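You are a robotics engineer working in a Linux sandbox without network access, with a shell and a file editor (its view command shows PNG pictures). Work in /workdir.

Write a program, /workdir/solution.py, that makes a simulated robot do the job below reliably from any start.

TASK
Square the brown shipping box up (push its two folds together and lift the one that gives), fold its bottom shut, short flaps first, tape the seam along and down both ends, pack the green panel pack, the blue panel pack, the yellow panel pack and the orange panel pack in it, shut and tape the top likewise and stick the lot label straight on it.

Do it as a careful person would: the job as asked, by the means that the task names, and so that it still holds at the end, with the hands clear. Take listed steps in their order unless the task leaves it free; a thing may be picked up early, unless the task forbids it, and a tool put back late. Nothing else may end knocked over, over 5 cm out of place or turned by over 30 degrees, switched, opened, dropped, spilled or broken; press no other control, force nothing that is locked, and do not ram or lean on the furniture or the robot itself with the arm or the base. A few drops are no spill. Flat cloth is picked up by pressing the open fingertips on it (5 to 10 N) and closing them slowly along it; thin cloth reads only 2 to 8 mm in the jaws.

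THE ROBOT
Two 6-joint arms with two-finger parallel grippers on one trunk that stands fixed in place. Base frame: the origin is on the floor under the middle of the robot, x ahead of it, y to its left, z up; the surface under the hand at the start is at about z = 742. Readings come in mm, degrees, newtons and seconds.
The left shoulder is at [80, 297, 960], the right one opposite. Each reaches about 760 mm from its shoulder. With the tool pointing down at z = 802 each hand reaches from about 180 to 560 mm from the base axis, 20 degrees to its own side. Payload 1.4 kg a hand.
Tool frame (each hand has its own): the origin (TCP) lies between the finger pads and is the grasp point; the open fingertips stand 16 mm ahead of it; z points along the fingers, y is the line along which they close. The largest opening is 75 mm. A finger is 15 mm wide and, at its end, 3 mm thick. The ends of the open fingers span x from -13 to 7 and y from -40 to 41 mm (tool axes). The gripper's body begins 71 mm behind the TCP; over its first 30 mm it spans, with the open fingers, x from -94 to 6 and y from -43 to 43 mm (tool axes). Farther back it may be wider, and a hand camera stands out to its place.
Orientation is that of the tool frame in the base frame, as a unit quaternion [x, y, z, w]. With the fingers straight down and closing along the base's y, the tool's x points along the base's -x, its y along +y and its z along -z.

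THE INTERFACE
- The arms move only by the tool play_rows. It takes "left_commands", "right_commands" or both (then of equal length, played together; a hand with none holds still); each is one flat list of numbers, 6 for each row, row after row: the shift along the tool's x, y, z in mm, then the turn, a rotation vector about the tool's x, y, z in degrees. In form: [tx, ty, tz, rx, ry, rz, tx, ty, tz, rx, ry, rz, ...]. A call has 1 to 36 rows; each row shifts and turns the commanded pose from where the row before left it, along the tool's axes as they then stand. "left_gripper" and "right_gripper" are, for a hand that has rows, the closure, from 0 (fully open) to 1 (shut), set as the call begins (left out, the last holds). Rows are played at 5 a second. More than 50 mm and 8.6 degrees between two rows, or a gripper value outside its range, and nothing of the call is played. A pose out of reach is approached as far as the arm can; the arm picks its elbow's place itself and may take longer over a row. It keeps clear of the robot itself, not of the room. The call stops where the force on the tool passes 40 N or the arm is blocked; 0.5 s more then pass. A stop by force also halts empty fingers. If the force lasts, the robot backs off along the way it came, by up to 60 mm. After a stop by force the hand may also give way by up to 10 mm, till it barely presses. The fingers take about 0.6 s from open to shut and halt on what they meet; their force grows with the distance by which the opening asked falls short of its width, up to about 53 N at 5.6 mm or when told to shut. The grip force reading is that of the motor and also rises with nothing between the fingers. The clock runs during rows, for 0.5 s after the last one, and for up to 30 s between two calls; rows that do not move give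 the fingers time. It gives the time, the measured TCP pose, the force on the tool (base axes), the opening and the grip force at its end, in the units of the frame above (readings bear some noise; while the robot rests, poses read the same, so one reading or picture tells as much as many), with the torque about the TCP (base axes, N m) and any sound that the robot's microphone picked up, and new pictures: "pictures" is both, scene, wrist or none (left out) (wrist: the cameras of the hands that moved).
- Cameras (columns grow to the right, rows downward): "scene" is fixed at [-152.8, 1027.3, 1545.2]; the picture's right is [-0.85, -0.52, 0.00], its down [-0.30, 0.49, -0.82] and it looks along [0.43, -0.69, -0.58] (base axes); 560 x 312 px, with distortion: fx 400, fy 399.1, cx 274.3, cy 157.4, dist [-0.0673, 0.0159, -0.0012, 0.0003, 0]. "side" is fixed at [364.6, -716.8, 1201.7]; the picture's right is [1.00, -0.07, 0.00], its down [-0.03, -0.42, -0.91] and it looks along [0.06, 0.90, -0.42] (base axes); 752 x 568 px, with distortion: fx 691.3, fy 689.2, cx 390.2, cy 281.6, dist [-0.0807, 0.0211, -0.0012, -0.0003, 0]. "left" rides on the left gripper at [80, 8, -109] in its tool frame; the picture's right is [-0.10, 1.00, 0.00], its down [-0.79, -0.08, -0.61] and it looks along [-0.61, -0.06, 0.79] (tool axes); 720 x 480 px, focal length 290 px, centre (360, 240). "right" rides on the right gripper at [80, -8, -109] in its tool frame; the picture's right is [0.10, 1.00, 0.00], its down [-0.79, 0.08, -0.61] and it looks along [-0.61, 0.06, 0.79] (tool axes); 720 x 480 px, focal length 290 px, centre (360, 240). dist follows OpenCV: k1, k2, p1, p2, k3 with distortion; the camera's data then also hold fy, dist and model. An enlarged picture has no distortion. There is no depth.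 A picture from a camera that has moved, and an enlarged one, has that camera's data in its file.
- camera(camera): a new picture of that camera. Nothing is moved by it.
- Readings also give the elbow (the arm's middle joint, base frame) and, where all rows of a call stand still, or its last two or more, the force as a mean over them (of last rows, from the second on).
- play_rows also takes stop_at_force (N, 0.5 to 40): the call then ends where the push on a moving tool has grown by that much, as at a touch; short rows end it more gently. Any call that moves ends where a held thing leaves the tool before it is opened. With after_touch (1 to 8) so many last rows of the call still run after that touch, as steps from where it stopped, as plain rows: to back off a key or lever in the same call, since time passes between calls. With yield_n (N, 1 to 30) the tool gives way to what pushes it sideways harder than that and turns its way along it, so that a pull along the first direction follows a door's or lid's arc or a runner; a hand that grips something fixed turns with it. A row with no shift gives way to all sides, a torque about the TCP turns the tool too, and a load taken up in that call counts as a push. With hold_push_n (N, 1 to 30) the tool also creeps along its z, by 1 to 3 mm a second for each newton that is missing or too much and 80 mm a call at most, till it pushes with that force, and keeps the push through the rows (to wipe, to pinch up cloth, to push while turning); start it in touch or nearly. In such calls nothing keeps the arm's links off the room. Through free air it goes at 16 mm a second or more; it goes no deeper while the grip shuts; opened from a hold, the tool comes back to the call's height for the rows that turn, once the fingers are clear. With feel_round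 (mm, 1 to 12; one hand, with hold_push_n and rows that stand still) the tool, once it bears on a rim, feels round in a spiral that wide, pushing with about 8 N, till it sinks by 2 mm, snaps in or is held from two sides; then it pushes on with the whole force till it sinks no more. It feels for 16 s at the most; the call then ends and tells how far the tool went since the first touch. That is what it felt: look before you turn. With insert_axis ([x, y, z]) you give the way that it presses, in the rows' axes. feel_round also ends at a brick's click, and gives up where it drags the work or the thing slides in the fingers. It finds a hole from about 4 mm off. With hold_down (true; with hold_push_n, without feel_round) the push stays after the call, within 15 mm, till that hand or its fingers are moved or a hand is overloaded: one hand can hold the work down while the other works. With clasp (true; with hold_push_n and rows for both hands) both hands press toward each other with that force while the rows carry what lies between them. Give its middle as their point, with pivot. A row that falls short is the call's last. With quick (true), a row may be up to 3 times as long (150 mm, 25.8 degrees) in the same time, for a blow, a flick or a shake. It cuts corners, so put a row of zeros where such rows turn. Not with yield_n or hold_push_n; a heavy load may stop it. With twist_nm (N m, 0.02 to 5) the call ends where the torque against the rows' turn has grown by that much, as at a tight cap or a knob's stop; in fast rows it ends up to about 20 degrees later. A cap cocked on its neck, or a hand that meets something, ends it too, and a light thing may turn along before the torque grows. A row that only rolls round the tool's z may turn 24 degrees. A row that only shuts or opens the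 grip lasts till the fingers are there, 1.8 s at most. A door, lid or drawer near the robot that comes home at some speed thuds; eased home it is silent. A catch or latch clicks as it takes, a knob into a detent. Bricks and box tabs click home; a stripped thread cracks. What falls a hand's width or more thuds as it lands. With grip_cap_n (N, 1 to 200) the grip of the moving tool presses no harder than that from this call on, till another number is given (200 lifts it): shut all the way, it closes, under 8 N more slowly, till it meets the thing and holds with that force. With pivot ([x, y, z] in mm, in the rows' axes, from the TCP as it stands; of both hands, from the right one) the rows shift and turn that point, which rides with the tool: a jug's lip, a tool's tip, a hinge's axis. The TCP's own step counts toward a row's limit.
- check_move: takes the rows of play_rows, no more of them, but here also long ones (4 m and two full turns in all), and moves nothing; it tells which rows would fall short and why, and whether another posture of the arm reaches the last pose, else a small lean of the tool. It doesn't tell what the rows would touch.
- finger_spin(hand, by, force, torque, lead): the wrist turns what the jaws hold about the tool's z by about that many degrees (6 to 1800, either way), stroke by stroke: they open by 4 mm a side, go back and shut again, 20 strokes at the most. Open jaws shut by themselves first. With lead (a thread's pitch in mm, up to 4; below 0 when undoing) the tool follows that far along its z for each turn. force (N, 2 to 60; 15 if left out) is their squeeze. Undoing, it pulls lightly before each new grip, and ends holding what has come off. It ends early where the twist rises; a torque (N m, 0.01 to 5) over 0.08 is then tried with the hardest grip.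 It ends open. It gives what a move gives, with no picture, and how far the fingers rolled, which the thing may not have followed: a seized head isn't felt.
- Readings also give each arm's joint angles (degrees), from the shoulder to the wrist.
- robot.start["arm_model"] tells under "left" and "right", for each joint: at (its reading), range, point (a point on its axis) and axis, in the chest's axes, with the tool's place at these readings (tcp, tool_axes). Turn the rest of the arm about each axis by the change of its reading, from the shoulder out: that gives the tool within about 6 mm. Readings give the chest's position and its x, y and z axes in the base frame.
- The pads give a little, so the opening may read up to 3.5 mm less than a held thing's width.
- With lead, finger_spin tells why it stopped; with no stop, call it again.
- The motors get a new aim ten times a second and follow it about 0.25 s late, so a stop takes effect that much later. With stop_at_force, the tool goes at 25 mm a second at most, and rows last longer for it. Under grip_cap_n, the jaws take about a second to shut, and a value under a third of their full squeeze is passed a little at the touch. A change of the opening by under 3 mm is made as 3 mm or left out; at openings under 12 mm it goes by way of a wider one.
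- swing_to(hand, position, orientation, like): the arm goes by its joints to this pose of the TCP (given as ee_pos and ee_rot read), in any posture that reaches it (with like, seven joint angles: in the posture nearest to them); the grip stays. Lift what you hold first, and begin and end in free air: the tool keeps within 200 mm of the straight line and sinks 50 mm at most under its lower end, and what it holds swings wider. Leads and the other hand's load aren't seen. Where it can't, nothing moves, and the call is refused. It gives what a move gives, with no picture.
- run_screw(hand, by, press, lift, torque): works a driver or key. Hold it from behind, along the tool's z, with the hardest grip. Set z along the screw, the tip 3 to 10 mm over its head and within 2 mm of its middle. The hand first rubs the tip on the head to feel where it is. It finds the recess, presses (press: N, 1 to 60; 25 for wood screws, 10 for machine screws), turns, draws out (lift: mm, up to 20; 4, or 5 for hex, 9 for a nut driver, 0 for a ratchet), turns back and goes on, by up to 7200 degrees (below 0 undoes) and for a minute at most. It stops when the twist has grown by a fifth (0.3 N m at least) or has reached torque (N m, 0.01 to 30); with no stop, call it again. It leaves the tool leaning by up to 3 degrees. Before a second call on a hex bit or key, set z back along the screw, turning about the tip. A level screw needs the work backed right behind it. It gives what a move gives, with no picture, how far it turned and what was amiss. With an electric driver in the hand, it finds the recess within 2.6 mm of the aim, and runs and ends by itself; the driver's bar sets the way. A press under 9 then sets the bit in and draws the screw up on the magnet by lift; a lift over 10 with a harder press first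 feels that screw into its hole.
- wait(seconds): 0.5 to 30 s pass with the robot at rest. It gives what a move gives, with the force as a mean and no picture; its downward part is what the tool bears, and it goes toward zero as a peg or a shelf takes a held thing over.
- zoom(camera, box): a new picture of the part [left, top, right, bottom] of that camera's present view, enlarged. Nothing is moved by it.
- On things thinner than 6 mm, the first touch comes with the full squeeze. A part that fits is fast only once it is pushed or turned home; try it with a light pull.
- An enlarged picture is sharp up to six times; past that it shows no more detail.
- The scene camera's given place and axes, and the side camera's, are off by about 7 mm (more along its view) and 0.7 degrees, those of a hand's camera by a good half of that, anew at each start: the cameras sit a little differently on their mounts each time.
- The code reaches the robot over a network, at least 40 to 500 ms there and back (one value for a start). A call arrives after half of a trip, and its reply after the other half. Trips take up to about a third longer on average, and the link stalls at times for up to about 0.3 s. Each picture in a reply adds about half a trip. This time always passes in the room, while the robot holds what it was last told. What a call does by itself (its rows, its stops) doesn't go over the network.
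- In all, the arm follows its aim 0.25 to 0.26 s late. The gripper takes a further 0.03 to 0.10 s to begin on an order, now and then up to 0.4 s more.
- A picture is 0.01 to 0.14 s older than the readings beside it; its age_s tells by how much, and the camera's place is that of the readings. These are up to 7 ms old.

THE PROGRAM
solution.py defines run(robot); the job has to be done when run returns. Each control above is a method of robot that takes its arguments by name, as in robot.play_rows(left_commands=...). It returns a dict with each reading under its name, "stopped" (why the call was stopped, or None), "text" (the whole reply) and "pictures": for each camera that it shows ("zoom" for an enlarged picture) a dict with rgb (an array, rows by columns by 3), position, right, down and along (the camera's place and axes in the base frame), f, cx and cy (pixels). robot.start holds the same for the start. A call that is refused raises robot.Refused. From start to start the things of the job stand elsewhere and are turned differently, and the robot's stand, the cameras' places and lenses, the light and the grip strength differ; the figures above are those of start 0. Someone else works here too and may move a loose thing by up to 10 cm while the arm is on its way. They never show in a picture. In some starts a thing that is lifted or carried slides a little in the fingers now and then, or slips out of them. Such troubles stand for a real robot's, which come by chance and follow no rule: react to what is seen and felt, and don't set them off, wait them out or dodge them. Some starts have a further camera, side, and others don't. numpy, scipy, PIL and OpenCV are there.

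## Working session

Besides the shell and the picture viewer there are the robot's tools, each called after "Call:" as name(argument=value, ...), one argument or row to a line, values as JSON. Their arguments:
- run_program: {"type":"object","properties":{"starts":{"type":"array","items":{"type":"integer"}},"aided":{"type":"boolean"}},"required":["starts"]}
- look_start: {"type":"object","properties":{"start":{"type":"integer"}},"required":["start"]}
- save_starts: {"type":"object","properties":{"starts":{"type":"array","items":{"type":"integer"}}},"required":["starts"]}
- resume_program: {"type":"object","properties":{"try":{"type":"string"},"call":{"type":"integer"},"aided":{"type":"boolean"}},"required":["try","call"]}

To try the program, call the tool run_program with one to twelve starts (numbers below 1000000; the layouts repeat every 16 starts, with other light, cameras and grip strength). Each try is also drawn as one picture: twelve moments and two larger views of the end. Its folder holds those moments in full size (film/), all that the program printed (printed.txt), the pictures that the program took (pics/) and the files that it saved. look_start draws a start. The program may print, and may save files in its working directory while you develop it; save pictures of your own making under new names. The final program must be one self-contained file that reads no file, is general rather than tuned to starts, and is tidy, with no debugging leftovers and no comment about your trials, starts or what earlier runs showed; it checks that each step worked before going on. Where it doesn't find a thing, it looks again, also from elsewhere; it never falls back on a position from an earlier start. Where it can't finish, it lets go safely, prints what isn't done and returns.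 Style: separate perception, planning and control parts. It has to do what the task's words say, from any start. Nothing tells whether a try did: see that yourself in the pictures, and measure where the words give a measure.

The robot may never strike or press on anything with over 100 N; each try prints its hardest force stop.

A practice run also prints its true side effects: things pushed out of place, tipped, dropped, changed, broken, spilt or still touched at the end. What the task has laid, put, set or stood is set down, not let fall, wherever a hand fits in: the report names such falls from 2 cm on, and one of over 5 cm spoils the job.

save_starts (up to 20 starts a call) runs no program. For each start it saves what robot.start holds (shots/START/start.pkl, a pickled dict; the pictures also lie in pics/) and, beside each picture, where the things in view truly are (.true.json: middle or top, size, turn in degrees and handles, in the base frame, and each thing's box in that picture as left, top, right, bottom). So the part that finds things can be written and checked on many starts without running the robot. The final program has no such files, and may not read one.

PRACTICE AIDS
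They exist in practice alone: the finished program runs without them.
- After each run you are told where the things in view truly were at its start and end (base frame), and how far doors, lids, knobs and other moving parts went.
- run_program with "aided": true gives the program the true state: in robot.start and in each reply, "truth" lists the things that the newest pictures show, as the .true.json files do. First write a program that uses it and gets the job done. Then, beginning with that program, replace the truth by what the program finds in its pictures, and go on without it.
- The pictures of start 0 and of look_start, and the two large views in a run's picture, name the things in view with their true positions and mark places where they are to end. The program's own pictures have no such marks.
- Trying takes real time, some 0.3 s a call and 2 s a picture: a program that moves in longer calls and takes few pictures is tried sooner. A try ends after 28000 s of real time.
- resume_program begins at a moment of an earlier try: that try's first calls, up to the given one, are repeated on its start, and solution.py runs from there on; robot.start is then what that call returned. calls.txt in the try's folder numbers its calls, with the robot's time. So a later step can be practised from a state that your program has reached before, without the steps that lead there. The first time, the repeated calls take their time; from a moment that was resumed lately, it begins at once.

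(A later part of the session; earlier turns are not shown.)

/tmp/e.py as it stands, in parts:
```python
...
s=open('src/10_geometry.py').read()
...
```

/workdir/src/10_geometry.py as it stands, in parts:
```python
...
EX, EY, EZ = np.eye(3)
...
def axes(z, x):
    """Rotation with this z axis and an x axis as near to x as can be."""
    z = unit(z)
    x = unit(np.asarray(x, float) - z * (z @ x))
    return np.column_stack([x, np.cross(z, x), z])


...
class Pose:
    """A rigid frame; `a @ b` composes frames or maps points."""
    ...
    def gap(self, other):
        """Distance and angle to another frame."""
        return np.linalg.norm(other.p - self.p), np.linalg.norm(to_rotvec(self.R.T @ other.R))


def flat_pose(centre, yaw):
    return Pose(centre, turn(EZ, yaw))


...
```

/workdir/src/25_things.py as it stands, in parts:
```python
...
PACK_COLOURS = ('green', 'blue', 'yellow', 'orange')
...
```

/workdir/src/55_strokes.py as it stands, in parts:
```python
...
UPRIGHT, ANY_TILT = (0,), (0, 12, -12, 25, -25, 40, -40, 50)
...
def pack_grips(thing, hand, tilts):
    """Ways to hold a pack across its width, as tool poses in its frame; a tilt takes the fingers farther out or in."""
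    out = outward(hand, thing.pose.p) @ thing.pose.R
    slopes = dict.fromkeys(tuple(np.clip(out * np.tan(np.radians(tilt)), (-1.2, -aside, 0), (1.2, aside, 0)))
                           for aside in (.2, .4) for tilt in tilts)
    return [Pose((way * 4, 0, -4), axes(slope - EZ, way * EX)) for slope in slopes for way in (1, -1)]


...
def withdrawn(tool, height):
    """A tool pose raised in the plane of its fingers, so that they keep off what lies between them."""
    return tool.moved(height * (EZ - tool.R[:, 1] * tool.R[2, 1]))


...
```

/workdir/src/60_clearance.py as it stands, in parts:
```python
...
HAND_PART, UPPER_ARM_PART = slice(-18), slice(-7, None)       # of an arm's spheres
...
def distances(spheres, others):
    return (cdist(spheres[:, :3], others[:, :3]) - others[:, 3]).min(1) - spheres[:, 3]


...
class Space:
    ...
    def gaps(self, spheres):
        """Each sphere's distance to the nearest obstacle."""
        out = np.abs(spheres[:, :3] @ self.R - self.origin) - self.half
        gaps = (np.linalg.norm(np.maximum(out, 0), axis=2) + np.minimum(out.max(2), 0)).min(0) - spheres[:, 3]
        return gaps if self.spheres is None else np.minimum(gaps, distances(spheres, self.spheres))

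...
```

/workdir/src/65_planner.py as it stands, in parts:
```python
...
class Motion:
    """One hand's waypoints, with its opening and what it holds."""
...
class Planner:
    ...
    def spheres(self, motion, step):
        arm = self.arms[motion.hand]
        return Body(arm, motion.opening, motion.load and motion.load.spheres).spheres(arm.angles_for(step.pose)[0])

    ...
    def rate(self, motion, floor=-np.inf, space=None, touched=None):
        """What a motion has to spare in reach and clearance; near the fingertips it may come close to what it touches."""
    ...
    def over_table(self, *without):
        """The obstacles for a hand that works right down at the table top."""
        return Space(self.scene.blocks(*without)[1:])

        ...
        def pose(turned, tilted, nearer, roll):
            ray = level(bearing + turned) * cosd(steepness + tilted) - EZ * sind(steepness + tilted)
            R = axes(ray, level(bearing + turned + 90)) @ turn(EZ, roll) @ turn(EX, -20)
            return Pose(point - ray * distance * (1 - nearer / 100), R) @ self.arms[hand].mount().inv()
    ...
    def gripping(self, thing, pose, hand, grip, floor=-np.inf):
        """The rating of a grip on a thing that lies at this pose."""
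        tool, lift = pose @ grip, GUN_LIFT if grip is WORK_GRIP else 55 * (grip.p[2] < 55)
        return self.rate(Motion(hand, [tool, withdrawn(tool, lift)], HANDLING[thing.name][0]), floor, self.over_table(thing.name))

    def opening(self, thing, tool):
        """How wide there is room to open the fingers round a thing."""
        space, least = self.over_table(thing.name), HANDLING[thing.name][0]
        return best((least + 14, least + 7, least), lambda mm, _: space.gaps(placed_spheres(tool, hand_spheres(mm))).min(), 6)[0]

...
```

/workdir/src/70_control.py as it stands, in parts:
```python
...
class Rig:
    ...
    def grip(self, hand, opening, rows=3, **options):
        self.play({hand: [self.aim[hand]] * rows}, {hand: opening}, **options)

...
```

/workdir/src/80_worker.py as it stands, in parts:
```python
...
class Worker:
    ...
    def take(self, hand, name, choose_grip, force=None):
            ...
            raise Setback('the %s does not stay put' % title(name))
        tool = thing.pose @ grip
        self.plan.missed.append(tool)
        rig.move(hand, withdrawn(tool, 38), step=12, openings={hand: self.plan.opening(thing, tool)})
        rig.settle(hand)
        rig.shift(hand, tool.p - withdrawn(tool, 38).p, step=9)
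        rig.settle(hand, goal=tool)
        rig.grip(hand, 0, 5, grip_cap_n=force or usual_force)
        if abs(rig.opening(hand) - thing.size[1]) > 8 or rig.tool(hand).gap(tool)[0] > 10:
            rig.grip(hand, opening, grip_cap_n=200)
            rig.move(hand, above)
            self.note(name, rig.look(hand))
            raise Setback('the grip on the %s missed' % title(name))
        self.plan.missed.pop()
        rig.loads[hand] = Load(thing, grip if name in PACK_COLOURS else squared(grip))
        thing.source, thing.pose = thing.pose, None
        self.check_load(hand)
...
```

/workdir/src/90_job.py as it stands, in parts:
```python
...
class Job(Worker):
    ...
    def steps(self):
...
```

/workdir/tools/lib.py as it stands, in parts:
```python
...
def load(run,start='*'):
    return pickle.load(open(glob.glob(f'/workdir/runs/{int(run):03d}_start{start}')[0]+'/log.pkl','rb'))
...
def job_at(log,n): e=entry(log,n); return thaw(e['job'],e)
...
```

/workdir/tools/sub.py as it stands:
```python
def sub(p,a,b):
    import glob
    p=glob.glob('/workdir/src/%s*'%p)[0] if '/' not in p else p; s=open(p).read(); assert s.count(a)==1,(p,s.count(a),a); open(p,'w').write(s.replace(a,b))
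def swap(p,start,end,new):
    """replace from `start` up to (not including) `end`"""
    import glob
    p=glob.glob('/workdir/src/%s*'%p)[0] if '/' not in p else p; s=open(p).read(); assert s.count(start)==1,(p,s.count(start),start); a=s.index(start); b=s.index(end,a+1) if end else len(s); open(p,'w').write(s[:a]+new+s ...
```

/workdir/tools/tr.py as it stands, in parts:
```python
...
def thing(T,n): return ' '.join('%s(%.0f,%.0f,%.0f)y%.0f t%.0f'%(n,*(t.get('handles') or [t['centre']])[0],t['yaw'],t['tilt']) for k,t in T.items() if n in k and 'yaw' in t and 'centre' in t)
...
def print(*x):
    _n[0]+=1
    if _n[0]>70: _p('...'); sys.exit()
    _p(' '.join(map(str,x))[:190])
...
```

```bash
cd /workdir && cat > tools/packgrips.py <<'E'
exec(open('tools/lib.py').read())
rows=[]
for d in sorted(glob.glob('runs/*/log.pkl')):
    r=int(d[5:8])
    if r not in [int(a) for a in sys.argv[1:]]: continue
    L=pickle.load(open(d,'rb'))
    for i,e in enumerate(L):
        if e['where'][-3:]==['take_pack','take','grip'] and e['args'].get('grip_cap_n')==12:
            h='left' if 'left_commands' in e['args'] else 'right'
            try: j=job_at(L,e['n']-1)
            except Exception as x: continue
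            tool=j.plan.missed[-1]
            name=min((c for c in PACK_COLOURS if c in j.scene and j.scene[c].pose),key=lambda c:j.scene[c].pose.gap(tool)[0])
            T=lambda e:e['truth'][name+' panel pack']
            nxt=L[i+1:i+8]; says=' '.join(s for x in [e]+nxt for s in x['say'] if 'PRINT' in s)
            lift=[x for x in nxt if x['where'][-1]=='take']
            loads=[s for x in L[i:i+16] for s in x['say'] if s.startswith('load')][:2]
            rows.append((round(np.degrees(np.arcsin(abs(tool.R[2,1])))),d[5:-8],e['n'],name,'pitch',round(np.degrees(np.arcsin(tool.R[2,0]))),'open',L[i-1][h+'_width'],'w',e[h+'_width'],lift[0][h+'_width'] if lift else None,*loads,says[20:70]))
for r in sorted(rows):
    if r[0]>5 or r[-1]: print(*r)
print(len(rows))
E
python3 tools/packgrips.py 90 107 110 119
```

```text
0 090_start164 372 yellow pitch 0 open 72.4 w 0.0 58.1 the grip on the yellow panel pack missed.
0 090_start179 380 green pitch 0 open 72.5 w 45.3 32.2 load True [-4.6  0.1 -4.5] a move was stopped in row 7 (left hand): the held 
0 107_start183 131 green pitch 0 open 71.4 w 13.3 57.8 the grip on the green panel pack missed.
0 110_start195 279 green pitch 0 open 58.0 w 0.0 58.3 the grip on the green panel pack missed.
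0 110_start195 298 green pitch 0 open 57.6 w 45.4 24.5 load True [-4.2  0.1 -3.1] a move was stopped in row 7 (left hand): the held 
0 119_start205 305 green pitch 0 open 72.0 w 0.0 57.8 the grip on the green panel pack missed.
0 119_start211 416 yellow pitch 0 open 58.0 w 0.0 58.3 load True [-6.5 -0.2 -3.1] the grip on the yellow panel pack missed.
5 107_start187 319 green pitch -24 open 71.9 w 46.2 17.1 load True [ 8.6 -0.2 -7.1] a move was stopped in row 8 (left hand): the held 
5 107_start191 367 orange pitch -24 open 72.2 w 47.0 43.7 load True [-8.4  0.4 -2.6] a move was stopped in row 1 (right hand): the held
6 107_start180 466 orange pitch -11 open 72.2 w 46.7 46.7 load True [ 5.4  0.6 -2.1] load True [6.7 1.2 0.8] 
6 107_start191 410 orange pitch -24 open 72.0 w 47.2 45.8 load True [-9.6  0.6 -3.5] load True [-9.4  0.6 -3. ] 
6 110_start196 550 orange pitch -11 open 72.1 w 46.7 36.7 load True [ 5.6  0.8 -0.5] a move was stopped in row 7 (right hand): the held
6 110_start203 777 green pitch -24 open 72.0 w 46.6 45.9 load True [-5.5  0.3 -6.4] load True [-4.5  0.3 -6. ] 
6 119_start207 367 orange pitch -24 open 72.2 w 47.1 46.0 load True [-6.6  0.6 -3.2] load True [-6.1  0.8 -3.3] 
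6 119_start212 403 orange pitch -11 open 72.2 w 47.0 46.8 load True [ 4.7  0.7 -1.2] load True [5.5 1.2 0.6] 
6 119_start215 158 blue pitch -24 open 72.4 w 47.3 45.7 load True [ 3.7 -0.5 -3.7] load True [ 2.8 -0.5 -3. ] 
7 090_start167 156 blue pitch -24 open 72.4 w 47.4 45.8 load True [ 6.  -0.6 -6.2] load True [ 5.  -0.5 -5.4] 
7 107_start183 168 blue pitch -24 open 72.3 w 47.7 47.2 load True [ 5.4 -0.7 -5.1] load True [ 4.8 -1.1 -4.8] 
7 107_start186 419 orange pitch -24 open 65.3 w 47.8 47.8 load True [-6.6  0.6 -2.4] load True [-6.8  0.8 -2.1] 
7 107_start190 318 green pitch -24 open 72.0 w 47.6 47.4 load True [ 4.4  0.7 -2.1] load True [ 4.4  0.9 -2.1] 
7 110_start199 155 blue pitch -24 open 72.4 w 47.6 45.9 load True [ 6.8 -0.6 -5.7] a move was stopped in row 6 (left hand): the held 
7 110_start202 419 orange pitch -24 open 65.3 w 47.4 46.2 load True [-7.9  0.7 -2.2] load True [-7.   0.9 -1.6] 
7 119_start206 322 green pitch -24 open 71.5 w 47.6 46.3 load True [-6.5 -0.5 -4.5] load True [-5.4 -0.3 -3.4] 
8 090_start173 359 blue pitch -9 open 72.2 w 47.7 45.9 load True [-3.7  0.9 -5.3] load True [-2.5  0.9 -0.1] 
8 107_start189 313 blue pitch -9 open 72.2 w 48.2 47.5 load True [-4.4  0.9 -4.1] load True [-4.5  1.2 -2.9] 
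8 119_start205 372 blue pitch -9 open 72.4 w 47.8 46.3 load True [-3.6  0.7 -5.1] load True [-3.7  0.7 -3.6] 
11 090_start164 318 blue pitch -32 open 72.6 w 50.2 46.2 load True [ 7.4  1.1 -5.5] load True [ 2.9  1.4 -2.6] 
11 107_start180 340 blue pitch -32 open 72.2 w 50.2 47.1 load True [ 5.7  0.8 -5.5] a move was stopped in row 4 (left hand): the held 
11 107_start180 382 blue pitch -19 open 71.6 w 50.2 46.9 load True [ 4.6  1.4 -4.4] load True [0.8 1.8 0.2] 
11 107_start183 361 green pitch -18 open 71.8 w 49.9 47.4 load True [ 6.   0.9 -4.5] load True [ 1.2  0.9 -1.8] 
11 107_start183 479 orange pitch -21 open 72.3 w 49.0 45.9 load True [ 5.4  0.7 -6.7] load True [ 3.3  0.5 -4.7] 
11 110_start196 423 blue pitch -32 open 72.6 w 50.2 45.6 load True [ 6.9  0.5 -6.1] a move was stopped in row 1 (left hand): the held 
11 110_start196 466 blue pitch -32 open 72.4 w 50.2 45.9 load True [ 4.9  0.5 -5.4] load True [ 1.6  1.4 -0.7] 
11 110_start199 428 green pitch -18 open 72.0 w 49.9 47.6 load True [ 6.2  1.  -4.3] load True [ 2.   1.  -2.1] 
11 110_start199 545 orange pitch -21 open 72.3 w 48.4 58.4 the grip on the orange panel pack missed.
11 110_start199 564 orange pitch -35 open 72.4 w 50.1 45.6 load True [ 7.9  0.1 -7.4] load True [ 3.8  0.9 -2.6] 
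11 119_start212 318 blue pitch -32 open 72.2 w 50.4 48.0 load True [ 4.7  0.8 -5.8] load True [ 1.1  1.4 -2.2] 
11 119_start215 357 green pitch -17 open 71.5 w 50.2 47.3 load True [ 7.7  0.7 -5.4] load True [ 1.7  0.9 -3.1] 
11 119_start215 518 orange pitch -21 open 72.2 w 49.0 46.2 load True [ 6.9  1.4 -3.6] load True [ 4.6  1.5 -1.2] 
22 090_start179 453 blue pitch -9 open 58.4 w 53.4 49.5 load True [-4.2 -0.5 -4.9] load True [-1.3 -4.3  1.7] 
22 110_start195 371 blue pitch -9 open 58.3 w 53.3 47.5 load True [-5.2 -0.5 -5.1] load True [ 0.4 -2.9  0.7] 
22 119_start211 360 blue pitch -9 open 58.5 w 52.6 46.3 load True [-4.7 -1.3 -4.2] load True [ 1.7 -2.  -0.5] 
297
```

```bash
cd /workdir && grep -n "ANY_TILT\|^UPRIGHT\b" src/55_strokes.py; grep -n "def seen_grip" -A22 src/*.py | cut -d- -f3- | cut -c1-170; python3 - <<'E'
exec(open('tools/plan.py').read())
L=load(119,211); j=job_at(L,351); P=j.plan; b=j.scene['blue']; p0=b.pose
print(p0.p,p0.yaw)
for x in (210,203,198,194,190):
  for y in (237,180,300,360):
    b.pose=flat_pose((x,y,p0.p[2]),p0.yaw)
    out=[]
    for g in pack_grips(b,'left',ANY_TILT):
        tool=b.pose@g; m=Motion('left',[tool,withdrawn(tool,55)],58)
        sp=P.spheres(m,m.steps[0]); own=min(distances(s[HAND_PART],s[UPPER_ARM_PART]).min() for s in (P.spheres(m,st) for st in m.steps))
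        gp=P.over_table('blue').gaps(sp)
        out.append((round(P.gripping(b,b.pose,'left',g),1),'side',round(np.degrees(np.arcsin(g.R[1,2]))),'pitch',round(np.degrees(np.arcsin(g.R[0,2]))),'reach',round(P.rate(m)),'own',round(own),'blk',round(gp.min()),int(gp.argmin())))
    out.sort(reverse=True); print(x,y,*out[0],'|',*[o for o in out if abs(o[2])<15][0])
E
```

```text
12:UPRIGHT, ANY_TILT = (0,), (0, 12, -12, 25, -25, 40, -40, 50)
src/47_scene.py:144:def seen_grip(thing, grip, view):
    """The grip in which a hand's own view shows what it held in this grip; None if that is askew, or if the gun droops."""
    nearest = {colour: [max((grip.inv() @ part for part in parts), key=lambda part: part[:, 0].mean())]
               for colour, parts in thing.shape.layers(*thing.joints).items()}
    is_pack = thing.name in PACK_COLOURS
    sighting = fit_shape(Shape(nearest), [view], view.tool, vec(12, 1, 4 if is_pack else 10, 0, 0, 0))
    shift = view.tool.inv() @ sighting.pose
    return grip @ shift.inv() if (sighting.share > .35 if is_pack else sighting.share > .7 and shift.p[2] < 5) else None


def shows_pack(views, colour, box, top):
    """Whether a pack's colour shows inside the open box, where the pack would have its top at this height."""
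    points = at_height(box, top) @ np.array(list(itertools.product(range(-104, 105, 4), range(-68, 69, 4), [0])))
    shade = {'green': 'table', 'orange': 'deep orange'}.get(colour, colour)
    return any(view.sample(view.masks[shade] * view.clear, points).sum() * 16 > 800 for view in views)


def label_twist(label, views, expected):
    """How a pinched label is shifted and turned in its plane from this pose; None if it is not seen there."""
    pinch = Pose(LABEL_PINCH)
    sighting = max((fit_shape(label.shape, views, expected @ pinch @ Pose(R=turn(EZ, twist) @ turn(EX, -4)) @ pinch.inv(), vec(8, 8, 4, 6, 4, 10))
                    for twist in (0, -10, 10)), key=lambda sighting: sighting.share)
    offset = expected.inv() @ sighting.pose
[205.5 235.8 780. ] 89.88597011642767
210 237 4.0 side 21 pitch 9 reach 20 own 67 blk 4 23 | -0.4 side 11 pitch 10 reach 20 own 46 blk 0 37
210 180 -4.2 side 9 pitch 7 reach 20 own 77 blk -4 15 | -4.2 side 9 pitch 7 reach 20 own 77 blk -4 15
210 300 4.2 side 22 pitch 0 reach 20 own 67 blk 4 23 | 0.4 side 12 pitch 0 reach 20 own 51 blk 0 37
210 360 4.0 side 22 pitch -9 reach 20 own 66 blk 4 4 | -0.3 side 11 pitch -10 reach 20 own 46 blk 0 18
203 237 -3.1 side 21 pitch 17 reach 20 own 60 blk -3 23 | -7.4 side 11 pitch 10 reach 20 own 40 blk -7 37
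203 180 -11.4 side 9 pitch 8 reach 20 own 70 blk -11 15 | -11.4 side 9 pitch 8 reach 20 own 70 blk -11 15
203 300 -2.9 side 22 pitch 0 reach 20 own 61 blk -3 23 | -6.6 side 12 pitch 0 reach 20 own 44 blk -7 37
203 360 -3.0 side 21 pitch -10 reach 20 own 60 blk -3 4 | -7.4 side 11 pitch -10 reach 20 own 39 blk -7 18
198 237 -7.1 side 21 pitch 18 reach 18 own 56 blk -7 23 | -12.4 side 11 pitch 11 reach 20 own 35 blk -12 37
198 180 -12.6 side 19 pitch 16 reach 20 own 95 blk -11 15 | -16.6 side 9 pitch 8 reach 20 own 65 blk -17 15
198 300 -7.5 side 22 pitch 0 reach 20 own 57 blk -7 23 | -11.6 side 12 pitch 0 reach 20 own 40 blk -12 37
198 360 -7.1 side 21 pitch -17 reach 20 own 56 blk -7 4 | -12.4 side 11 pitch -10 reach 20 own 35 blk -12 18
194 237 -10.6 side 21 pitch 18 reach 16 own 52 blk -11 26 | -16.4 side 11 pitch 11 reach 20 own 32 blk -16 37
194 180 -15.2 side 18 pitch 16 reach 20 own 92 blk -15 15 | -20.7 side 9 pitch 8 reach 20 own 61 blk -21 15
194 300 -10.4 side 22 pitch 0 reach 20 own 54 blk -10 26 | -15.6 side 12 pitch 0 reach 20 own 36 blk -16 37
194 360 -10.6 side 21 pitch -10 reach 20 own 52 blk -11 2 | -16.4 side 11 pitch -11 reach 20 own 32 blk -16 18
190 237 -14.5 side 21 pitch 11 reach 20 own 49 blk -15 26 | -20.4 side 11 pitch 11 reach 20 own 28 blk -20 37
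190 180 -19.5 side 18 pitch 17 reach 20 own 88 blk -20 15 | -24.9 side 9 pitch 8 reach 20 own 57 blk -25 15
190 300 -14.4 side 22 pitch 0 reach 20 own 50 blk -14 26 | -19.6 side 12 pitch 0 reach 20 own 32 blk -20 37
190 360 -14.5 side 21 pitch -10 reach 20 own 48 blk -15 7 | -20.4 side 11 pitch -11 reach 20 own 28 blk -20 18
```

```bash
cd /workdir && cp -r src old/src_v1 && python3 - <<'E'
exec(open('tools/sub.py').read())
sub('55','''a tilt takes the fingers farther out or in."""''','''one that tilts sideways reaches deeper."""''')
sub('55','''    return [Pose((way * 4, 0, -4), axes(slope - EZ, way * EX)) for slope in slopes for way in (1, -1)]''',
'''    return [Pose((way * 4, -8 * slope[1], -4 - min(25 * abs(slope[1]), 5)), axes(slope - EZ, way * EX))
            for slope in slopes for way in (1, -1)]''')
sub('80','''        if abs(rig.opening(hand) - thing.size[1]) > 8 or rig''','''        if not -8 <= rig.opening(hand) - thing.size[1] <= 8 + 12 * abs(grip.R[2, 1]) or rig''')
E
./build.py 119_211@7 last=7
```

```text
resume 119_start211 call 351 step 7
```

Call:
resume_program(
  try="119_start211",
  call=351,
  aided=true,
)

```text
start 211: the program ran to its end; ended at 878 s after 55 calls; force stops 0; side effects: none; picture: runs/122_start211/film.png
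truly, at the start (base frame, mm): brown shipping box middle [343.0, -61.0, 744.0], turned -76.0 degrees; green panel pack middle [283.0, 133.0, 760.0], turned -1.0 degrees; brown shipping box inside top [299.0, -72.0, 820.0], turned -76.0 degrees; blue panel pack middle [208.0, 236.0, 760.0], turned -90.0 degrees; yellow panel pack middle [233.0, -403.0, 761.0], turned -106.0 degrees; orange panel pack middle [482.0, -419.0, 760.0], turned -102.0 degrees; lot label middle [395.0, 248.0, 815.0], turned -85.0 degrees; brown shipping box back wall middle [379.0, -207.0, 753.0], turned to 178.0 degrees (shut 90.0, open 0.0); brown shipping box back bottom flap middle [293.0, -228.0, 753.0], turned to 0.0 degrees (shut 90.0, open 0.0); brown shipping box right wall middle [388.0, -241.0, 746.0], turned to 2.0 degrees (shut 90.0, open 0.0); brown shipping box right bottom flap middle [305.0, -261.0, 746.0], turned to -0.0 degrees (shut 90.0, open 0.0); brown shipping box back top flap middle [465.0, -185.0, 753.0], turned to 0.0 degrees (shut 90.0, open 0.0); brown shipping box left wall middle [334.0, -27.0, 750.0], turned to 2.0 degrees (shut 90.0, open 0.0); brown shipping box right top flap middle [470.0, -220.0, 746.0], turned to -0.0 degrees (shut 90.0, open 0.0); brown shipping box left top flap middle [416.0, -7.0, 750.0], turned to 0.0 degrees (shut 90.0, open 0.0); brown shipping box front bottom flap middle [256.0, -83.0, 744.0], turned to 0.0 degrees (shut 90.0, open 0.0)
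truly, at the end (base frame, mm): brown shipping box middle [476.0, -56.0, 794.0], turned -95.0 degrees; green panel pack middle [429.0, -48.0, 768.0], turned -94.0 degrees; brown shipping box inside top [399.0, -49.0, 750.0], turned -95.0 degrees; blue panel pack middle [368.0, -39.0, 768.0], turned 84.0 degrees; yellow panel pack middle [233.0, -403.0, 761.0], turned -106.0 degrees; orange panel pack middle [482.0, -456.0, 760.0], turned -110.0 degrees; lot label middle [395.0, 248.0, 815.0], turned -85.0 degrees; brown shipping box back top flap middle [321.0, -48.0, 883.0], turned to -1.5 degrees (shut 90.0, open 0.0); brown shipping box left top flap middle [409.0, 60.0, 879.0], turned to -1.3 degrees (shut 90.0, open 0.0); brown shipping box front top flap middle [475.0, -56.0, 883.0], turned to 1.1 degrees (shut 90.0, open 0.0); brown shipping box right top flap middle [389.0, -164.0, 879.0], turned to -0.0 degrees (shut 90.0, open 0.0); brown shipping box back wall middle [322.0, -48.0, 795.0], turned to 92.6 degrees (shut 90.0, open 0.0); brown shipping box left wall middle [409.0, 59.0, 794.0], turned to 87.4 degrees (shut 90.0, open 0.0); brown shipping box right wall middle [388.0, -164.0, 794.0], turned to 87.4 degrees (shut 90.0, open 0.0); brown shipping box back bottom flap middle [360.0, -52.0, 744.0], turned to 90.0 degrees (shut 90.0, open 0.0); brown shipping box left bottom flap middle [407.0, 21.0, 748.0], turned to 90.0 degrees (shut 90.0, open 0.0)
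truly, parts that move: brown shipping box back wall turns from 90 (shut) to 0 (open) degrees: 178 at the start, 45 to 178 on the way, 92.6 at the end; brown shipping box back bottom flap turns from 90 (shut) to 0 (open) degrees: 0 at the start, -1.4 to 90.4 on the way, 90 at the end; brown shipping box right wall turns from 90 (shut) to 0 (open) degrees: 2 at the start, 2 to 135 on the way, 87.4 at the end; brown shipping box right bottom flap turns from 90 (shut) to 0 (open) degrees: -0 at the start, -0 to 169.1 on the way, 90 at the end; brown shipping box back top flap turns from 90 (shut) to 0 (open) degrees: 0 at the start, -1.5 to 1.5 on the way, -1.5 at the end; brown shipping box left wall turns from 90 (shut) to 0 (open) degrees: 2 at the start, 2 to 135 on the way, 87.4 at the end; brown shipping box right top flap turns from 90 (shut) to 0 (open) degrees: -0 at the start, -0 to -0 on the way, -0 at the end; brown shipping box left top flap turns from 90 (shut) to 0 (open) degrees: 0 at the start, -3.6 to 0 on the way, -1.3 at the end
[406] reached step 8 t 877.8
```

```bash
cd /workdir && python3 tools/tr.py 122 211 351 376 -h -t blue
```

```text
351 794s __init__    blue(208,236,760)y-90 t0
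       STEP 7 pack the blue panel pack | need grip the blue panel pack 3.14
354 802s move_pack>take_pack>take    
       see blue [203.1 237.6 780.3] 90.0 [] share 1.0 doubt 1.11
361 812s take_pack>take>grip L  l[208,231,766] F[0,-1,2] w54.7 blue(208,236,760)y-90 t1
363 813s take_pack>take>check_load    
       load True [ -4.2  -3.  -10. ]
364 815s move_pack>take_pack>take L  l[222,233,816] F[0,-1,-2] w47.5 blue(218,236,793)y-89 t9
       need put the blue panel pack aside 20.0
365 817s set_down>go>travel L  l[259,250,815] F[-2,0,-1] w47.5 blue(255,255,794)y-102 t9
367 818s move_pack>set_down>check_load    
       load True [ 3.  -4.2 -7. ]
368 820s put_in>move_pack>set_down L  l[245,263,784] F[-2,-1,1] w47.7 blue(241,266,763)y-102 t8
369 822s put_in>move_pack>set_down L  l[244,263,781] F[0,-1,9] w48.1 blue(240,266,762)y-102 t7
370 823s let_lie>release>shift L  l[244,263,781] F[0,-1,10] w48.2 blue(240,266,762)y-102 t6
371 824s let_lie>release>grip L  l[244,263,776] F[0,0,2] w58.1 blue(238,266,760)y-102 t0
374 827s move_pack>set_down>let_lie    
       see blue [233.4 267.4 780.3] 77.9 [] share 1.0 doubt 1.05 | need grip the blue panel pack 12.92
```

```bash
cd /workdir && ./build.py
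```

```text
(no output)
```

Call:
run_program(
  starts=[228,229,230,231,232,233,234,235,240,241,242,243],
  aided=true,
)

```text
start 228: the program ran to its end; ended at 1982 s after 1057 calls; force stops 0; side effects: lot carton back is still touched; picture: runs/123_start228/film.png
truly, at the start (base frame, mm): brown shipping box middle [442.0, -61.0, 744.0], turned -100.0 degrees; green panel pack middle [276.0, 236.0, 760.0], turned 158.0 degrees; brown shipping box inside top [398.0, -53.0, 820.0], turned -100.0 degrees; blue panel pack middle [307.0, 132.0, 761.0], turned 107.0 degrees; yellow panel pack middle [411.0, -356.0, 761.0], turned -177.0 degrees; orange panel pack middle [556.0, -378.0, 761.0], turned -34.0 degrees; lot label middle [433.0, 298.0, 815.0], turned -97.0 degrees; brown shipping box back bottom flap middle [328.0, -193.0, 753.0], turned to 0.0 degrees (shut 90.0, open 0.0); brown shipping box front bottom flap middle [354.0, -46.0, 744.0], turned to 0.0 degrees (shut 90.0, open 0.0); brown shipping box back wall middle [416.0, -209.0, 753.0], turned to 178.0 degrees (shut 90.0, open 0.0); brown shipping box left bottom flap middle [365.0, -12.0, 750.0], turned to 0.0 degrees (shut 90.0, open 0.0); brown shipping box left wall middle [448.0, -27.0, 750.0], turned to 2.0 degrees (shut 90.0, open 0.0); label feeder middle [471.0, 294.0, 777.0], turned -97.0 degrees; brown shipping box back top flap middle [503.0, -224.0, 753.0], turned to 0.0 degrees (shut 90.0, open 0.0); brown shipping box front top flap middle [529.0, -77.0, 744.0], turned to 0.0 degrees (shut 90.0, open 0.0); brown shipping box left top flap middle [532.0, -42.0, 750.0], turned to 0.0 degrees (shut 90.0, open 0.0)
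truly, at the end (base frame, mm): brown shipping box middle [329.0, 308.0, 890.0], turned -39.0 degrees; green panel pack middle [305.0, 284.0, 810.0], turned 144.0 degrees; brown shipping box inside top [318.0, 295.0, 803.0], turned -39.0 degrees; blue panel pack middle [289.0, 256.0, 776.0], turned 141.0 degrees; yellow panel pack middle [286.0, 260.0, 836.0], turned -36.0 degrees; orange panel pack middle [257.0, 243.0, 803.0], turned 141.0 degrees; lot label middle [434.0, 298.0, 815.0], turned -96.0 degrees; brown shipping box right top flap middle [334.0, 193.0, 861.0], turned to 92.4 degrees (shut 90.0, open 0.0); brown shipping box front top flap middle [288.0, 258.0, 895.0], turned to 88.5 degrees (shut 90.0, open 0.0); brown shipping box back top flap middle [261.0, 215.0, 837.0], turned to 88.6 degrees (shut 90.0, open 0.0); brown shipping box right wall middle [386.0, 196.0, 832.0], turned to 87.4 degrees (shut 90.0, open 0.0); brown shipping box left top flap middle [220.0, 287.0, 864.0], turned to 89.7 degrees (shut 90.0, open 0.0); brown shipping box back wall middle [270.0, 226.0, 775.0], turned to 92.6 degrees (shut 90.0, open 0.0); brown shipping box front bottom flap middle [337.0, 319.0, 827.0], turned to 88.5 degrees (shut 90.0, open 0.0); brown shipping box back bottom flap middle [310.0, 275.0, 769.0], turned to 88.1 degrees (shut 90.0, open 0.0); brown shipping box left wall middle [213.0, 338.0, 832.0], turned to 87.4 degrees (shut 90.0, open 0.0)
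truly, parts that move: brown shipping box back bottom flap turns from 90 (shut) to 0 (open) degrees: 0 at the start, -1.5 to 90.2 on the way, 88.1 at the end; brown shipping box front bottom flap turns from 90 (shut) to 0 (open) degrees: 0 at the start, -1.5 to 90.5 on the way, 88.5 at the end; brown shipping box back wall turns from 90 (shut) to 0 (open) degrees: 178 at the start, 45 to 178 on the way, 92.6 at the end; brown shipping box left bottom flap turns from 90 (shut) to 0 (open) degrees: 0 at the start, 0 to 169.6 on the way, 89.6 at the end; brown shipping box left wall turns from 90 (shut) to 0 (open) degrees: 2 at the start, 2 to 135 on the way, 87.4 at the end; brown shipping box back top flap turns from 90 (shut) to 0 (open) degrees: 0 at the start, -1.5 to 90.4 on the way, 88.6 at the end; brown shipping box front top flap turns from 90 (shut) to 0 (open) degrees: 0 at the start, -1.3 to 90.1 on the way, 88.5 at the end; brown shipping box left top flap turns from 90 (shut) to 0 (open) degrees: 0 at the start, 0 to 98.4 on the way, 89.7 at the end
[217] Trying again: the tape gun has slid in the fingers.
[672] Trying again: the box is not to be seen.
[749] Trying again: the box is not to be seen.
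[826] Trying again: the box is not to be seen.
[903] Trying again: the box is not to be seen.
[980] Trying again: the box is not to be seen.
[1057] EXC step 11 Setback('the box is not to be seen')
[1057] ['run:2860', 'persist:2036', 'tape:2623', 'tape_holds:2630', 'find:2111']

start 229: the program ran to its end; ended at 1265 s after 608 calls; force stops 0; side effects: none; picture: runs/123_start229/film.png
truly, at the start (base frame, mm): brown shipping box middle [485.0, 28.0, 744.0], turned -90.0 degrees; green panel pack middle [349.0, 305.0, 760.0], turned 62.0 degrees; brown shipping box inside top [441.0, 28.0, 820.0], turned -90.0 degrees; blue panel pack middle [552.0, 241.0, 760.0], turned -32.0 degrees; yellow panel pack middle [434.0, -283.0, 761.0], turned 116.0 degrees; orange panel pack middle [535.0, -287.0, 760.0], turned 172.0 degrees; lot label middle [458.0, 355.0, 815.0], turned -66.0 degrees; brown shipping box back bottom flap middle [397.0, -122.0, 753.0], turned to 0.0 degrees (shut 90.0, open 0.0); brown shipping box right bottom flap middle [401.0, -157.0, 746.0], turned to -0.0 degrees (shut 90.0, open 0.0); brown shipping box front bottom flap middle [397.0, 28.0, 744.0], turned to 0.0 degrees (shut 90.0, open 0.0); brown shipping box back wall middle [486.0, -122.0, 753.0], turned to 178.0 degrees (shut 90.0, open 0.0); brown shipping box right wall middle [486.0, -157.0, 746.0], turned to 2.0 degrees (shut 90.0, open 0.0); brown shipping box left bottom flap middle [400.0, 63.0, 750.0], turned to 0.0 degrees (shut 90.0, open 0.0); brown shipping box left wall middle [485.0, 63.0, 750.0], turned to 2.0 degrees (shut 90.0, open 0.0); brown shipping box back top flap middle [575.0, -121.0, 753.0], turned to 0.0 degrees (shut 90.0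, open 0.0); brown shipping box right top flap middle [571.0, -156.0, 746.0], turned to -0.0 degrees (shut 90.0, open 0.0)
truly, at the end (base frame, mm): brown shipping box middle [466.0, 33.0, 794.0], turned -50.0 degrees; green panel pack middle [429.0, 6.0, 767.0], turned 131.0 degrees; brown shipping box inside top [407.0, -16.0, 750.0], turned -50.0 degrees; blue panel pack middle [383.0, -34.0, 768.0], turned -50.0 degrees; yellow panel pack middle [427.0, 9.0, 808.0], turned -49.0 degrees; orange panel pack middle [376.0, -27.0, 808.0], turned -49.0 degrees; lot label middle [432.0, 5.0, 847.0], turned -140.0 degrees; label feeder middle [493.0, 371.0, 777.0], turned -66.0 degrees; brown shipping box back wall middle [353.0, -71.0, 794.0], turned to 92.6 degrees (shut 90.0, open 0.0); brown shipping box left wall middle [337.0, 67.0, 794.0], turned to 87.4 degrees (shut 90.0, open 0.0); brown shipping box back top flap middle [382.0, -46.0, 845.0], turned to 90.2 degrees (shut 90.0, open 0.0); brown shipping box left top flap middle [363.0, 39.0, 841.0], turned to 89.9 degrees (shut 90.0, open 0.0); brown shipping box right top flap middle [456.0, -76.0, 839.0], turned to 93.0 degrees (shut 90.0, open 0.0); brown shipping box right wall middle [481.0, -104.0, 794.0], turned to 87.4 degrees (shut 90.0, open 0.0); red tape gun middle [548.0, -427.0, 769.0], turned 11.0 degrees; brown shipping box left bottom flap middle [363.0, 39.0, 747.0], turned to 89.7 degrees (shut 90.0, open 0.0)
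truly, parts that move: brown shipping box back bottom flap turns from 90 (shut) to 0 (open) degrees: 0 at the start, 0 to 90.3 on the way, 90 at the end; brown shipping box right bottom flap turns from 90 (shut) to 0 (open) degrees: -0 at the start, -0 to 170 on the way, 89.7 at the end; brown shipping box front bottom flap turns from 90 (shut) to 0 (open) degrees: 0 at the start, 0 to 90.4 on the way, 90 at the end; brown shipping box back wall turns from 90 (shut) to 0 (open) degrees: 178 at the start, 45 to 178 on the way, 92.6 at the end; brown shipping box right wall turns from 90 (shut) to 0 (open) degrees: 2 at the start, 2 to 135 on the way, 87.4 at the end; brown shipping box left bottom flap turns from 90 (shut) to 0 (open) degrees: 0 at the start, 0 to 170.4 on the way, 89.7 at the end; brown shipping box left wall turns from 90 (shut) to 0 (open) degrees: 2 at the start, 2 to 135 on the way, 87.4 at the end; brown shipping box back top flap turns from 90 (shut) to 0 (open) degrees: 0 at the start, -1.7 to 90.4 on the way, 90.2 at the end
[608] reached step 16 t 1264.7

start 230: the program ran to its end; ended at 1221 s after 595 calls; force stops 0; side effects: none; picture: runs/123_start230/film.png
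truly, at the start (base frame, mm): brown shipping box middle [344.0, -63.0, 744.0], turned -85.0 degrees; green panel pack middle [477.0, 362.0, 760.0], turned -120.0 degrees; brown shipping box inside top [300.0, -67.0, 820.0], turned -85.0 degrees; blue panel pack middle [372.0, 193.0, 760.0], turned -23.0 degrees; yellow panel pack middle [390.0, -347.0, 760.0], turned 9.0 degrees; orange panel pack middle [517.0, -330.0, 761.0], turned -128.0 degrees; lot label middle [567.0, 248.0, 815.0], turned -66.0 degrees; brown shipping box back wall middle [357.0, -212.0, 753.0], turned to 178.0 degrees (shut 90.0, open 0.0); brown shipping box front bottom flap middle [256.0, -71.0, 744.0], turned to 0.0 degrees (shut 90.0, open 0.0); brown shipping box left wall middle [341.0, -28.0, 750.0], turned to 2.0 degrees (shut 90.0, open 0.0); brown shipping box back bottom flap middle [268.0, -220.0, 753.0], turned to 0.0 degrees (shut 90.0, open 0.0); brown shipping box left bottom flap middle [256.0, -35.0, 750.0], turned to 0.0 degrees (shut 90.0, open 0.0); brown shipping box right wall middle [360.0, -248.0, 746.0], turned to 2.0 degrees (shut 90.0, open 0.0); brown shipping box right bottom flap middle [275.0, -255.0, 746.0], turned to -0.0 degrees (shut 90.0, open 0.0); brown shipping box front top flap middle [433.0, -55.0, 744.0], turned to 0.0 degrees (shut 90.0, open 0.0); brown shipping box left top flap middle [426.0, -21.0, 750.0], turned to 0.0 degrees (shut 90.0, open 0.0)
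truly, at the end (base frame, mm): brown shipping box middle [460.0, 37.0, 794.0], turned -48.0 degrees; green panel pack middle [424.0, 10.0, 767.0], turned 132.0 degrees; brown shipping box inside top [403.0, -14.0, 750.0], turned -48.0 degrees; blue panel pack middle [381.0, -32.0, 768.0], turned -49.0 degrees; yellow panel pack middle [413.0, 13.0, 808.0], turned 132.0 degrees; orange panel pack middle [367.0, -28.0, 808.0], turned -48.0 degrees; lot label middle [431.0, 5.0, 847.0], turned -138.0 degrees; red tape gun middle [447.0, -476.0, 769.0], turned -8.0 degrees; brown shipping box left wall middle [330.0, 67.0, 794.0], turned to 87.4 degrees (shut 90.0, open 0.0); brown shipping box back wall middle [349.0, -70.0, 794.0], turned to 92.6 degrees (shut 90.0, open 0.0); brown shipping box back top flap middle [378.0, -44.0, 845.0], turned to 90.2 degrees (shut 90.0, open 0.0); brown shipping box left top flap middle [357.0, 40.0, 841.0], turned to 89.9 degrees (shut 90.0, open 0.0); brown shipping box right top flap middle [453.0, -72.0, 839.0], turned to 92.5 degrees (shut 90.0, open 0.0); brown shipping box right wall middle [479.0, -100.0, 794.0], turned to 87.4 degrees (shut 90.0, open 0.0); brown shipping box front top flap middle [431.0, 12.0, 845.0], turned to 90.1 degrees (shut 90.0, open 0.0); brown shipping box left bottom flap middle [357.0, 40.0, 747.0], turned to 89.7 degrees (shut 90.0, open 0.0)
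truly, parts that move: brown shipping box back wall turns from 90 (shut) to 0 (open) degrees: 178 at the start, 45 to 178 on the way, 92.6 at the end; brown shipping box front bottom flap turns from 90 (shut) to 0 (open) degrees: 0 at the start, 0 to 90.4 on the way, 90 at the end; brown shipping box left wall turns from 90 (shut) to 0 (open) degrees: 2 at the start, 2 to 135 on the way, 87.4 at the end; brown shipping box back bottom flap turns from 90 (shut) to 0 (open) degrees: 0 at the start, 0 to 90.2 on the way, 90 at the end; brown shipping box left bottom flap turns from 90 (shut) to 0 (open) degrees: 0 at the start, 0 to 170.4 on the way, 89.7 at the end; brown shipping box right wall turns from 90 (shut) to 0 (open) degrees: 2 at the start, 2 to 135 on the way, 87.4 at the end; brown shipping box right bottom flap turns from 90 (shut) to 0 (open) degrees: -0 at the start, -0 to 168.6 on the way, 89.7 at the end; brown shipping box front top flap turns from 90 (shut) to 0 (open) degrees: 0 at the start, 0 to 90.1 on the way, 90.1 at the end
[595] reached step 16 t 1220.9

start 231: the program ran to its end; ended at 1509 s after 776 calls; force stops 0; side effects: none; picture: runs/123_start231/film.png
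truly, at the start (base frame, mm): brown shipping box middle [363.0, -91.0, 744.0], turned -82.0 degrees; green panel pack middle [317.0, 171.0, 760.0], turned 103.0 degrees; brown shipping box inside top [319.0, -96.0, 820.0], turned -82.0 degrees; blue panel pack middle [550.0, 85.0, 760.0], turned -9.0 degrees; yellow panel pack middle [388.0, -400.0, 761.0], turned 53.0 degrees; orange panel pack middle [596.0, -414.0, 761.0], turned -40.0 degrees; lot label middle [493.0, 214.0, 815.0], turned -74.0 degrees; brown shipping box back bottom flap middle [294.0, -251.0, 753.0], turned to 0.0 degrees (shut 90.0, open 0.0); brown shipping box front bottom flap middle [275.0, -102.0, 744.0], turned to 0.0 degrees (shut 90.0, open 0.0); brown shipping box back wall middle [383.0, -239.0, 753.0], turned to 178.0 degrees (shut 90.0, open 0.0); brown shipping box left bottom flap middle [274.0, -67.0, 750.0], turned to 0.0 degrees (shut 90.0, open 0.0); brown shipping box right bottom flap middle [303.0, -285.0, 746.0], turned to -0.0 degrees (shut 90.0, open 0.0); brown shipping box left wall middle [358.0, -56.0, 750.0], turned to 2.0 degrees (shut 90.0, open 0.0); brown shipping box right wall middle [387.0, -274.0, 746.0], turned to 2.0 degrees (shut 90.0, open 0.0); brown shipping box back top flap middle [471.0, -228.0, 753.0], turned to 0.0 degrees (shut 90.0, open 0.0); brown shipping box front top flap middle [451.0, -79.0, 744.0], turned to 0.0 degrees (shut 90.0, open 0.0)
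truly, at the end (base frame, mm): brown shipping box middle [454.0, 76.0, 794.0], turned -45.0 degrees; green panel pack middle [425.0, 45.0, 769.0], turned 132.0 degrees; brown shipping box inside top [400.0, 22.0, 750.0], turned -45.0 degrees; blue panel pack middle [380.0, 3.0, 769.0], turned -46.0 degrees; yellow panel pack middle [411.0, 55.0, 809.0], turned -45.0 degrees; orange panel pack middle [368.0, 10.0, 809.0], turned 134.0 degrees; lot label middle [433.0, 47.0, 847.0], turned -136.0 degrees; brown shipping box left wall middle [323.0, 99.0, 794.0], turned to 87.4 degrees (shut 90.0, open 0.0); brown shipping box left top flap middle [351.0, 74.0, 841.0], turned to 89.9 degrees (shut 90.0, open 0.0); brown shipping box front top flap middle [427.0, 49.0, 845.0], turned to 89.9 degrees (shut 90.0, open 0.0); red tape gun middle [429.0, -582.0, 769.0], turned -22.0 degrees; label feeder middle [529.0, 224.0, 777.0], turned -73.0 degrees; brown shipping box back wall middle [349.0, -36.0, 794.0], turned to 92.6 degrees (shut 90.0, open 0.0); brown shipping box left bottom flap middle [351.0, 74.0, 747.0], turned to 89.7 degrees (shut 90.0, open 0.0); brown shipping box back top flap middle [377.0, -9.0, 845.0], turned to 90.2 degrees (shut 90.0, open 0.0); brown shipping box right top flap middle [453.0, -34.0, 840.0], turned to 92.0 degrees (shut 90.0, open 0.0)
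truly, parts that move: brown shipping box back bottom flap turns from 90 (shut) to 0 (open) degrees: 0 at the start, -0.8 to 90.3 on the way, 90 at the end; brown shipping box front bottom flap turns from 90 (shut) to 0 (open) degrees: 0 at the start, -0.7 to 90.4 on the way, 90 at the end; brown shipping box back wall turns from 90 (shut) to 0 (open) degrees: 178 at the start, 45 to 178 on the way, 92.6 at the end; brown shipping box left bottom flap turns from 90 (shut) to 0 (open) degrees: 0 at the start, 0 to 169.7 on the way, 89.7 at the end; brown shipping box right bottom flap turns from 90 (shut) to 0 (open) degrees: -0 at the start, -0 to 169.8 on the way, 89.7 at the end; brown shipping box left wall turns from 90 (shut) to 0 (open) degrees: 2 at the start, 2 to 135 on the way, 87.4 at the end; brown shipping box right wall turns from 90 (shut) to 0 (open) degrees: 2 at the start, 2 to 135 on the way, 87.4 at the end; brown shipping box back top flap turns from 90 (shut) to 0 (open) degrees: 0 at the start, -1.7 to 90.4 on the way, 90.2 at the end
[134] Trying again: a move was stopped in row 7 (left hand): the held thing left the tool.
[680] Trying again: a move was stopped in row 9 (right hand): the held thing left the tool.
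[776] reached step 16 t 1509.1

start 232: the program ran to its end; ended at 1185 s after 588 calls; force stops 0; side effects: none; picture: runs/123_start232/film.png
truly, at the start (base frame, mm): brown shipping box middle [437.0, -46.0, 744.0], turned -99.0 degrees; green panel pack middle [256.0, 231.0, 760.0], turned 21.0 degrees; brown shipping box inside top [393.0, -38.0, 820.0], turned -99.0 degrees; blue panel pack middle [530.0, 169.0, 760.0], turned -93.0 degrees; yellow panel pack middle [273.0, -317.0, 761.0], turned 0.0 degrees; orange panel pack middle [404.0, -338.0, 760.0], turned 6.0 degrees; lot label middle [460.0, 295.0, 815.0], turned -57.0 degrees; brown shipping box back bottom flap middle [325.0, -179.0, 753.0], turned to 0.0 degrees (shut 90.0, open 0.0); brown shipping box front bottom flap middle [349.0, -31.0, 744.0], turned to 0.0 degrees (shut 90.0, open 0.0); brown shipping box right bottom flap middle [324.0, -215.0, 746.0], turned to -0.0 degrees (shut 90.0, open 0.0); brown shipping box back wall middle [413.0, -194.0, 753.0], turned to 178.0 degrees (shut 90.0, open 0.0); brown shipping box left bottom flap middle [359.0, 3.0, 750.0], turned to 0.0 degrees (shut 90.0, open 0.0); brown shipping box left wall middle [443.0, -11.0, 750.0], turned to 2.0 degrees (shut 90.0, open 0.0); brown shipping box back top flap middle [501.0, -208.0, 753.0], turned to 0.0 degrees (shut 90.0, open 0.0); brown shipping box front top flap middle [525.0, -60.0, 744.0], turned to 0.0 degrees (shut 90.0, open 0.0); brown shipping box left top flap middle [527.0, -24.0, 750.0], turned to 0.0 degrees (shut 90.0, open 0.0)
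truly, at the end (base frame, mm): brown shipping box middle [435.0, 12.0, 794.0], turned -49.0 degrees; green panel pack middle [396.0, -17.0, 768.0], turned -49.0 degrees; brown shipping box inside top [377.0, -38.0, 750.0], turned -49.0 degrees; blue panel pack middle [349.0, -53.0, 768.0], turned -51.0 degrees; yellow panel pack middle [391.0, -13.0, 808.0], turned 131.0 degrees; orange panel pack middle [347.0, -55.0, 808.0], turned 132.0 degrees; lot label middle [404.0, -15.0, 847.0], turned -139.0 degrees; red tape gun middle [333.0, -481.0, 769.0], turned -16.0 degrees; label feeder middle [492.0, 315.0, 777.0], turned -57.0 degrees; brown shipping box back top flap middle [352.0, -68.0, 845.0], turned to 90.2 degrees (shut 90.0, open 0.0); brown shipping box back wall middle [323.0, -93.0, 794.0], turned to 92.6 degrees (shut 90.0, open 0.0); brown shipping box right top flap middle [426.0, -97.0, 840.0], turned to 92.4 degrees (shut 90.0, open 0.0); brown shipping box left wall middle [305.0, 44.0, 794.0], turned to 87.4 degrees (shut 90.0, open 0.0); brown shipping box left top flap middle [332.0, 16.0, 841.0], turned to 89.9 degrees (shut 90.0, open 0.0); brown shipping box back bottom flap middle [352.0, -68.0, 744.0], turned to 90.0 degrees (shut 90.0, open 0.0); brown shipping box right bottom flap middle [426.0, -97.0, 747.0], turned to 89.7 degrees (shut 90.0, open 0.0)
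truly, parts that move: brown shipping box back bottom flap turns from 90 (shut) to 0 (open) degrees: 0 at the start, -1.5 to 90.5 on the way, 90 at the end; brown shipping box front bottom flap turns from 90 (shut) to 0 (open) degrees: 0 at the start, -1.5 to 90.5 on the way, 90 at the end; brown shipping box right bottom flap turns from 90 (shut) to 0 (open) degrees: -0 at the start, -0 to 168.8 on the way, 89.7 at the end; brown shipping box back wall turns from 90 (shut) to 0 (open) degrees: 178 at the start, 45 to 178 on the way, 92.6 at the end; brown shipping box left bottom flap turns from 90 (shut) to 0 (open) degrees: 0 at the start, 0 to 169.3 on the way, 89.7 at the end; brown shipping box left wall turns from 90 (shut) to 0 (open) degrees: 2 at the start, 2 to 135 on the way, 87.4 at the end; brown shipping box back top flap turns from 90 (shut) to 0 (open) degrees: 0 at the start, -0.8 to 90.4 on the way, 90.2 at the end; brown shipping box front top flap turns from 90 (shut) to 0 (open) degrees: 0 at the start, 0 to 90.1 on the way, 90 at the end
[588] reached step 16 t 1184.9

start 233: the program ran to its end; ended at 1172 s after 650 calls; force stops 0; side effects: none; picture: runs/123_start233/film.png
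truly, at the start (base frame, mm): brown shipping box middle [378.0, 112.0, 744.0], turned -79.0 degrees; green panel pack middle [377.0, 298.0, 760.0], turned 1.0 degrees; brown shipping box inside top [334.0, 104.0, 820.0], turned -79.0 degrees; blue panel pack middle [230.0, 365.0, 760.0], turned -111.0 degrees; yellow panel pack middle [317.0, -217.0, 761.0], turned 102.0 degrees; orange panel pack middle [486.0, -202.0, 761.0], turned 139.0 degrees; lot label middle [366.0, 445.0, 815.0], turned -122.0 degrees; label feeder middle [398.0, 425.0, 777.0], turned -122.0 degrees; brown shipping box left wall middle [371.0, 147.0, 750.0], turned to 2.0 degrees (shut 90.0, open 0.0); red tape gun middle [466.0, -357.0, 769.0], turned 1.0 degrees; brown shipping box left bottom flap middle [288.0, 131.0, 750.0], turned to 0.0 degrees (shut 90.0, open 0.0); brown shipping box left top flap middle [455.0, 162.0, 750.0], turned to 0.0 degrees (shut 90.0, open 0.0); brown shipping box front bottom flap middle [290.0, 96.0, 744.0], turned to 0.0 degrees (shut 90.0, open 0.0); brown shipping box front top flap middle [465.0, 128.0, 744.0], turned to 0.0 degrees (shut 90.0, open 0.0); brown shipping box right bottom flap middle [328.0, -85.0, 746.0], turned to -0.0 degrees (shut 90.0, open 0.0); brown shipping box back bottom flap middle [318.0, -51.0, 753.0], turned to 0.0 degrees (shut 90.0, open 0.0)
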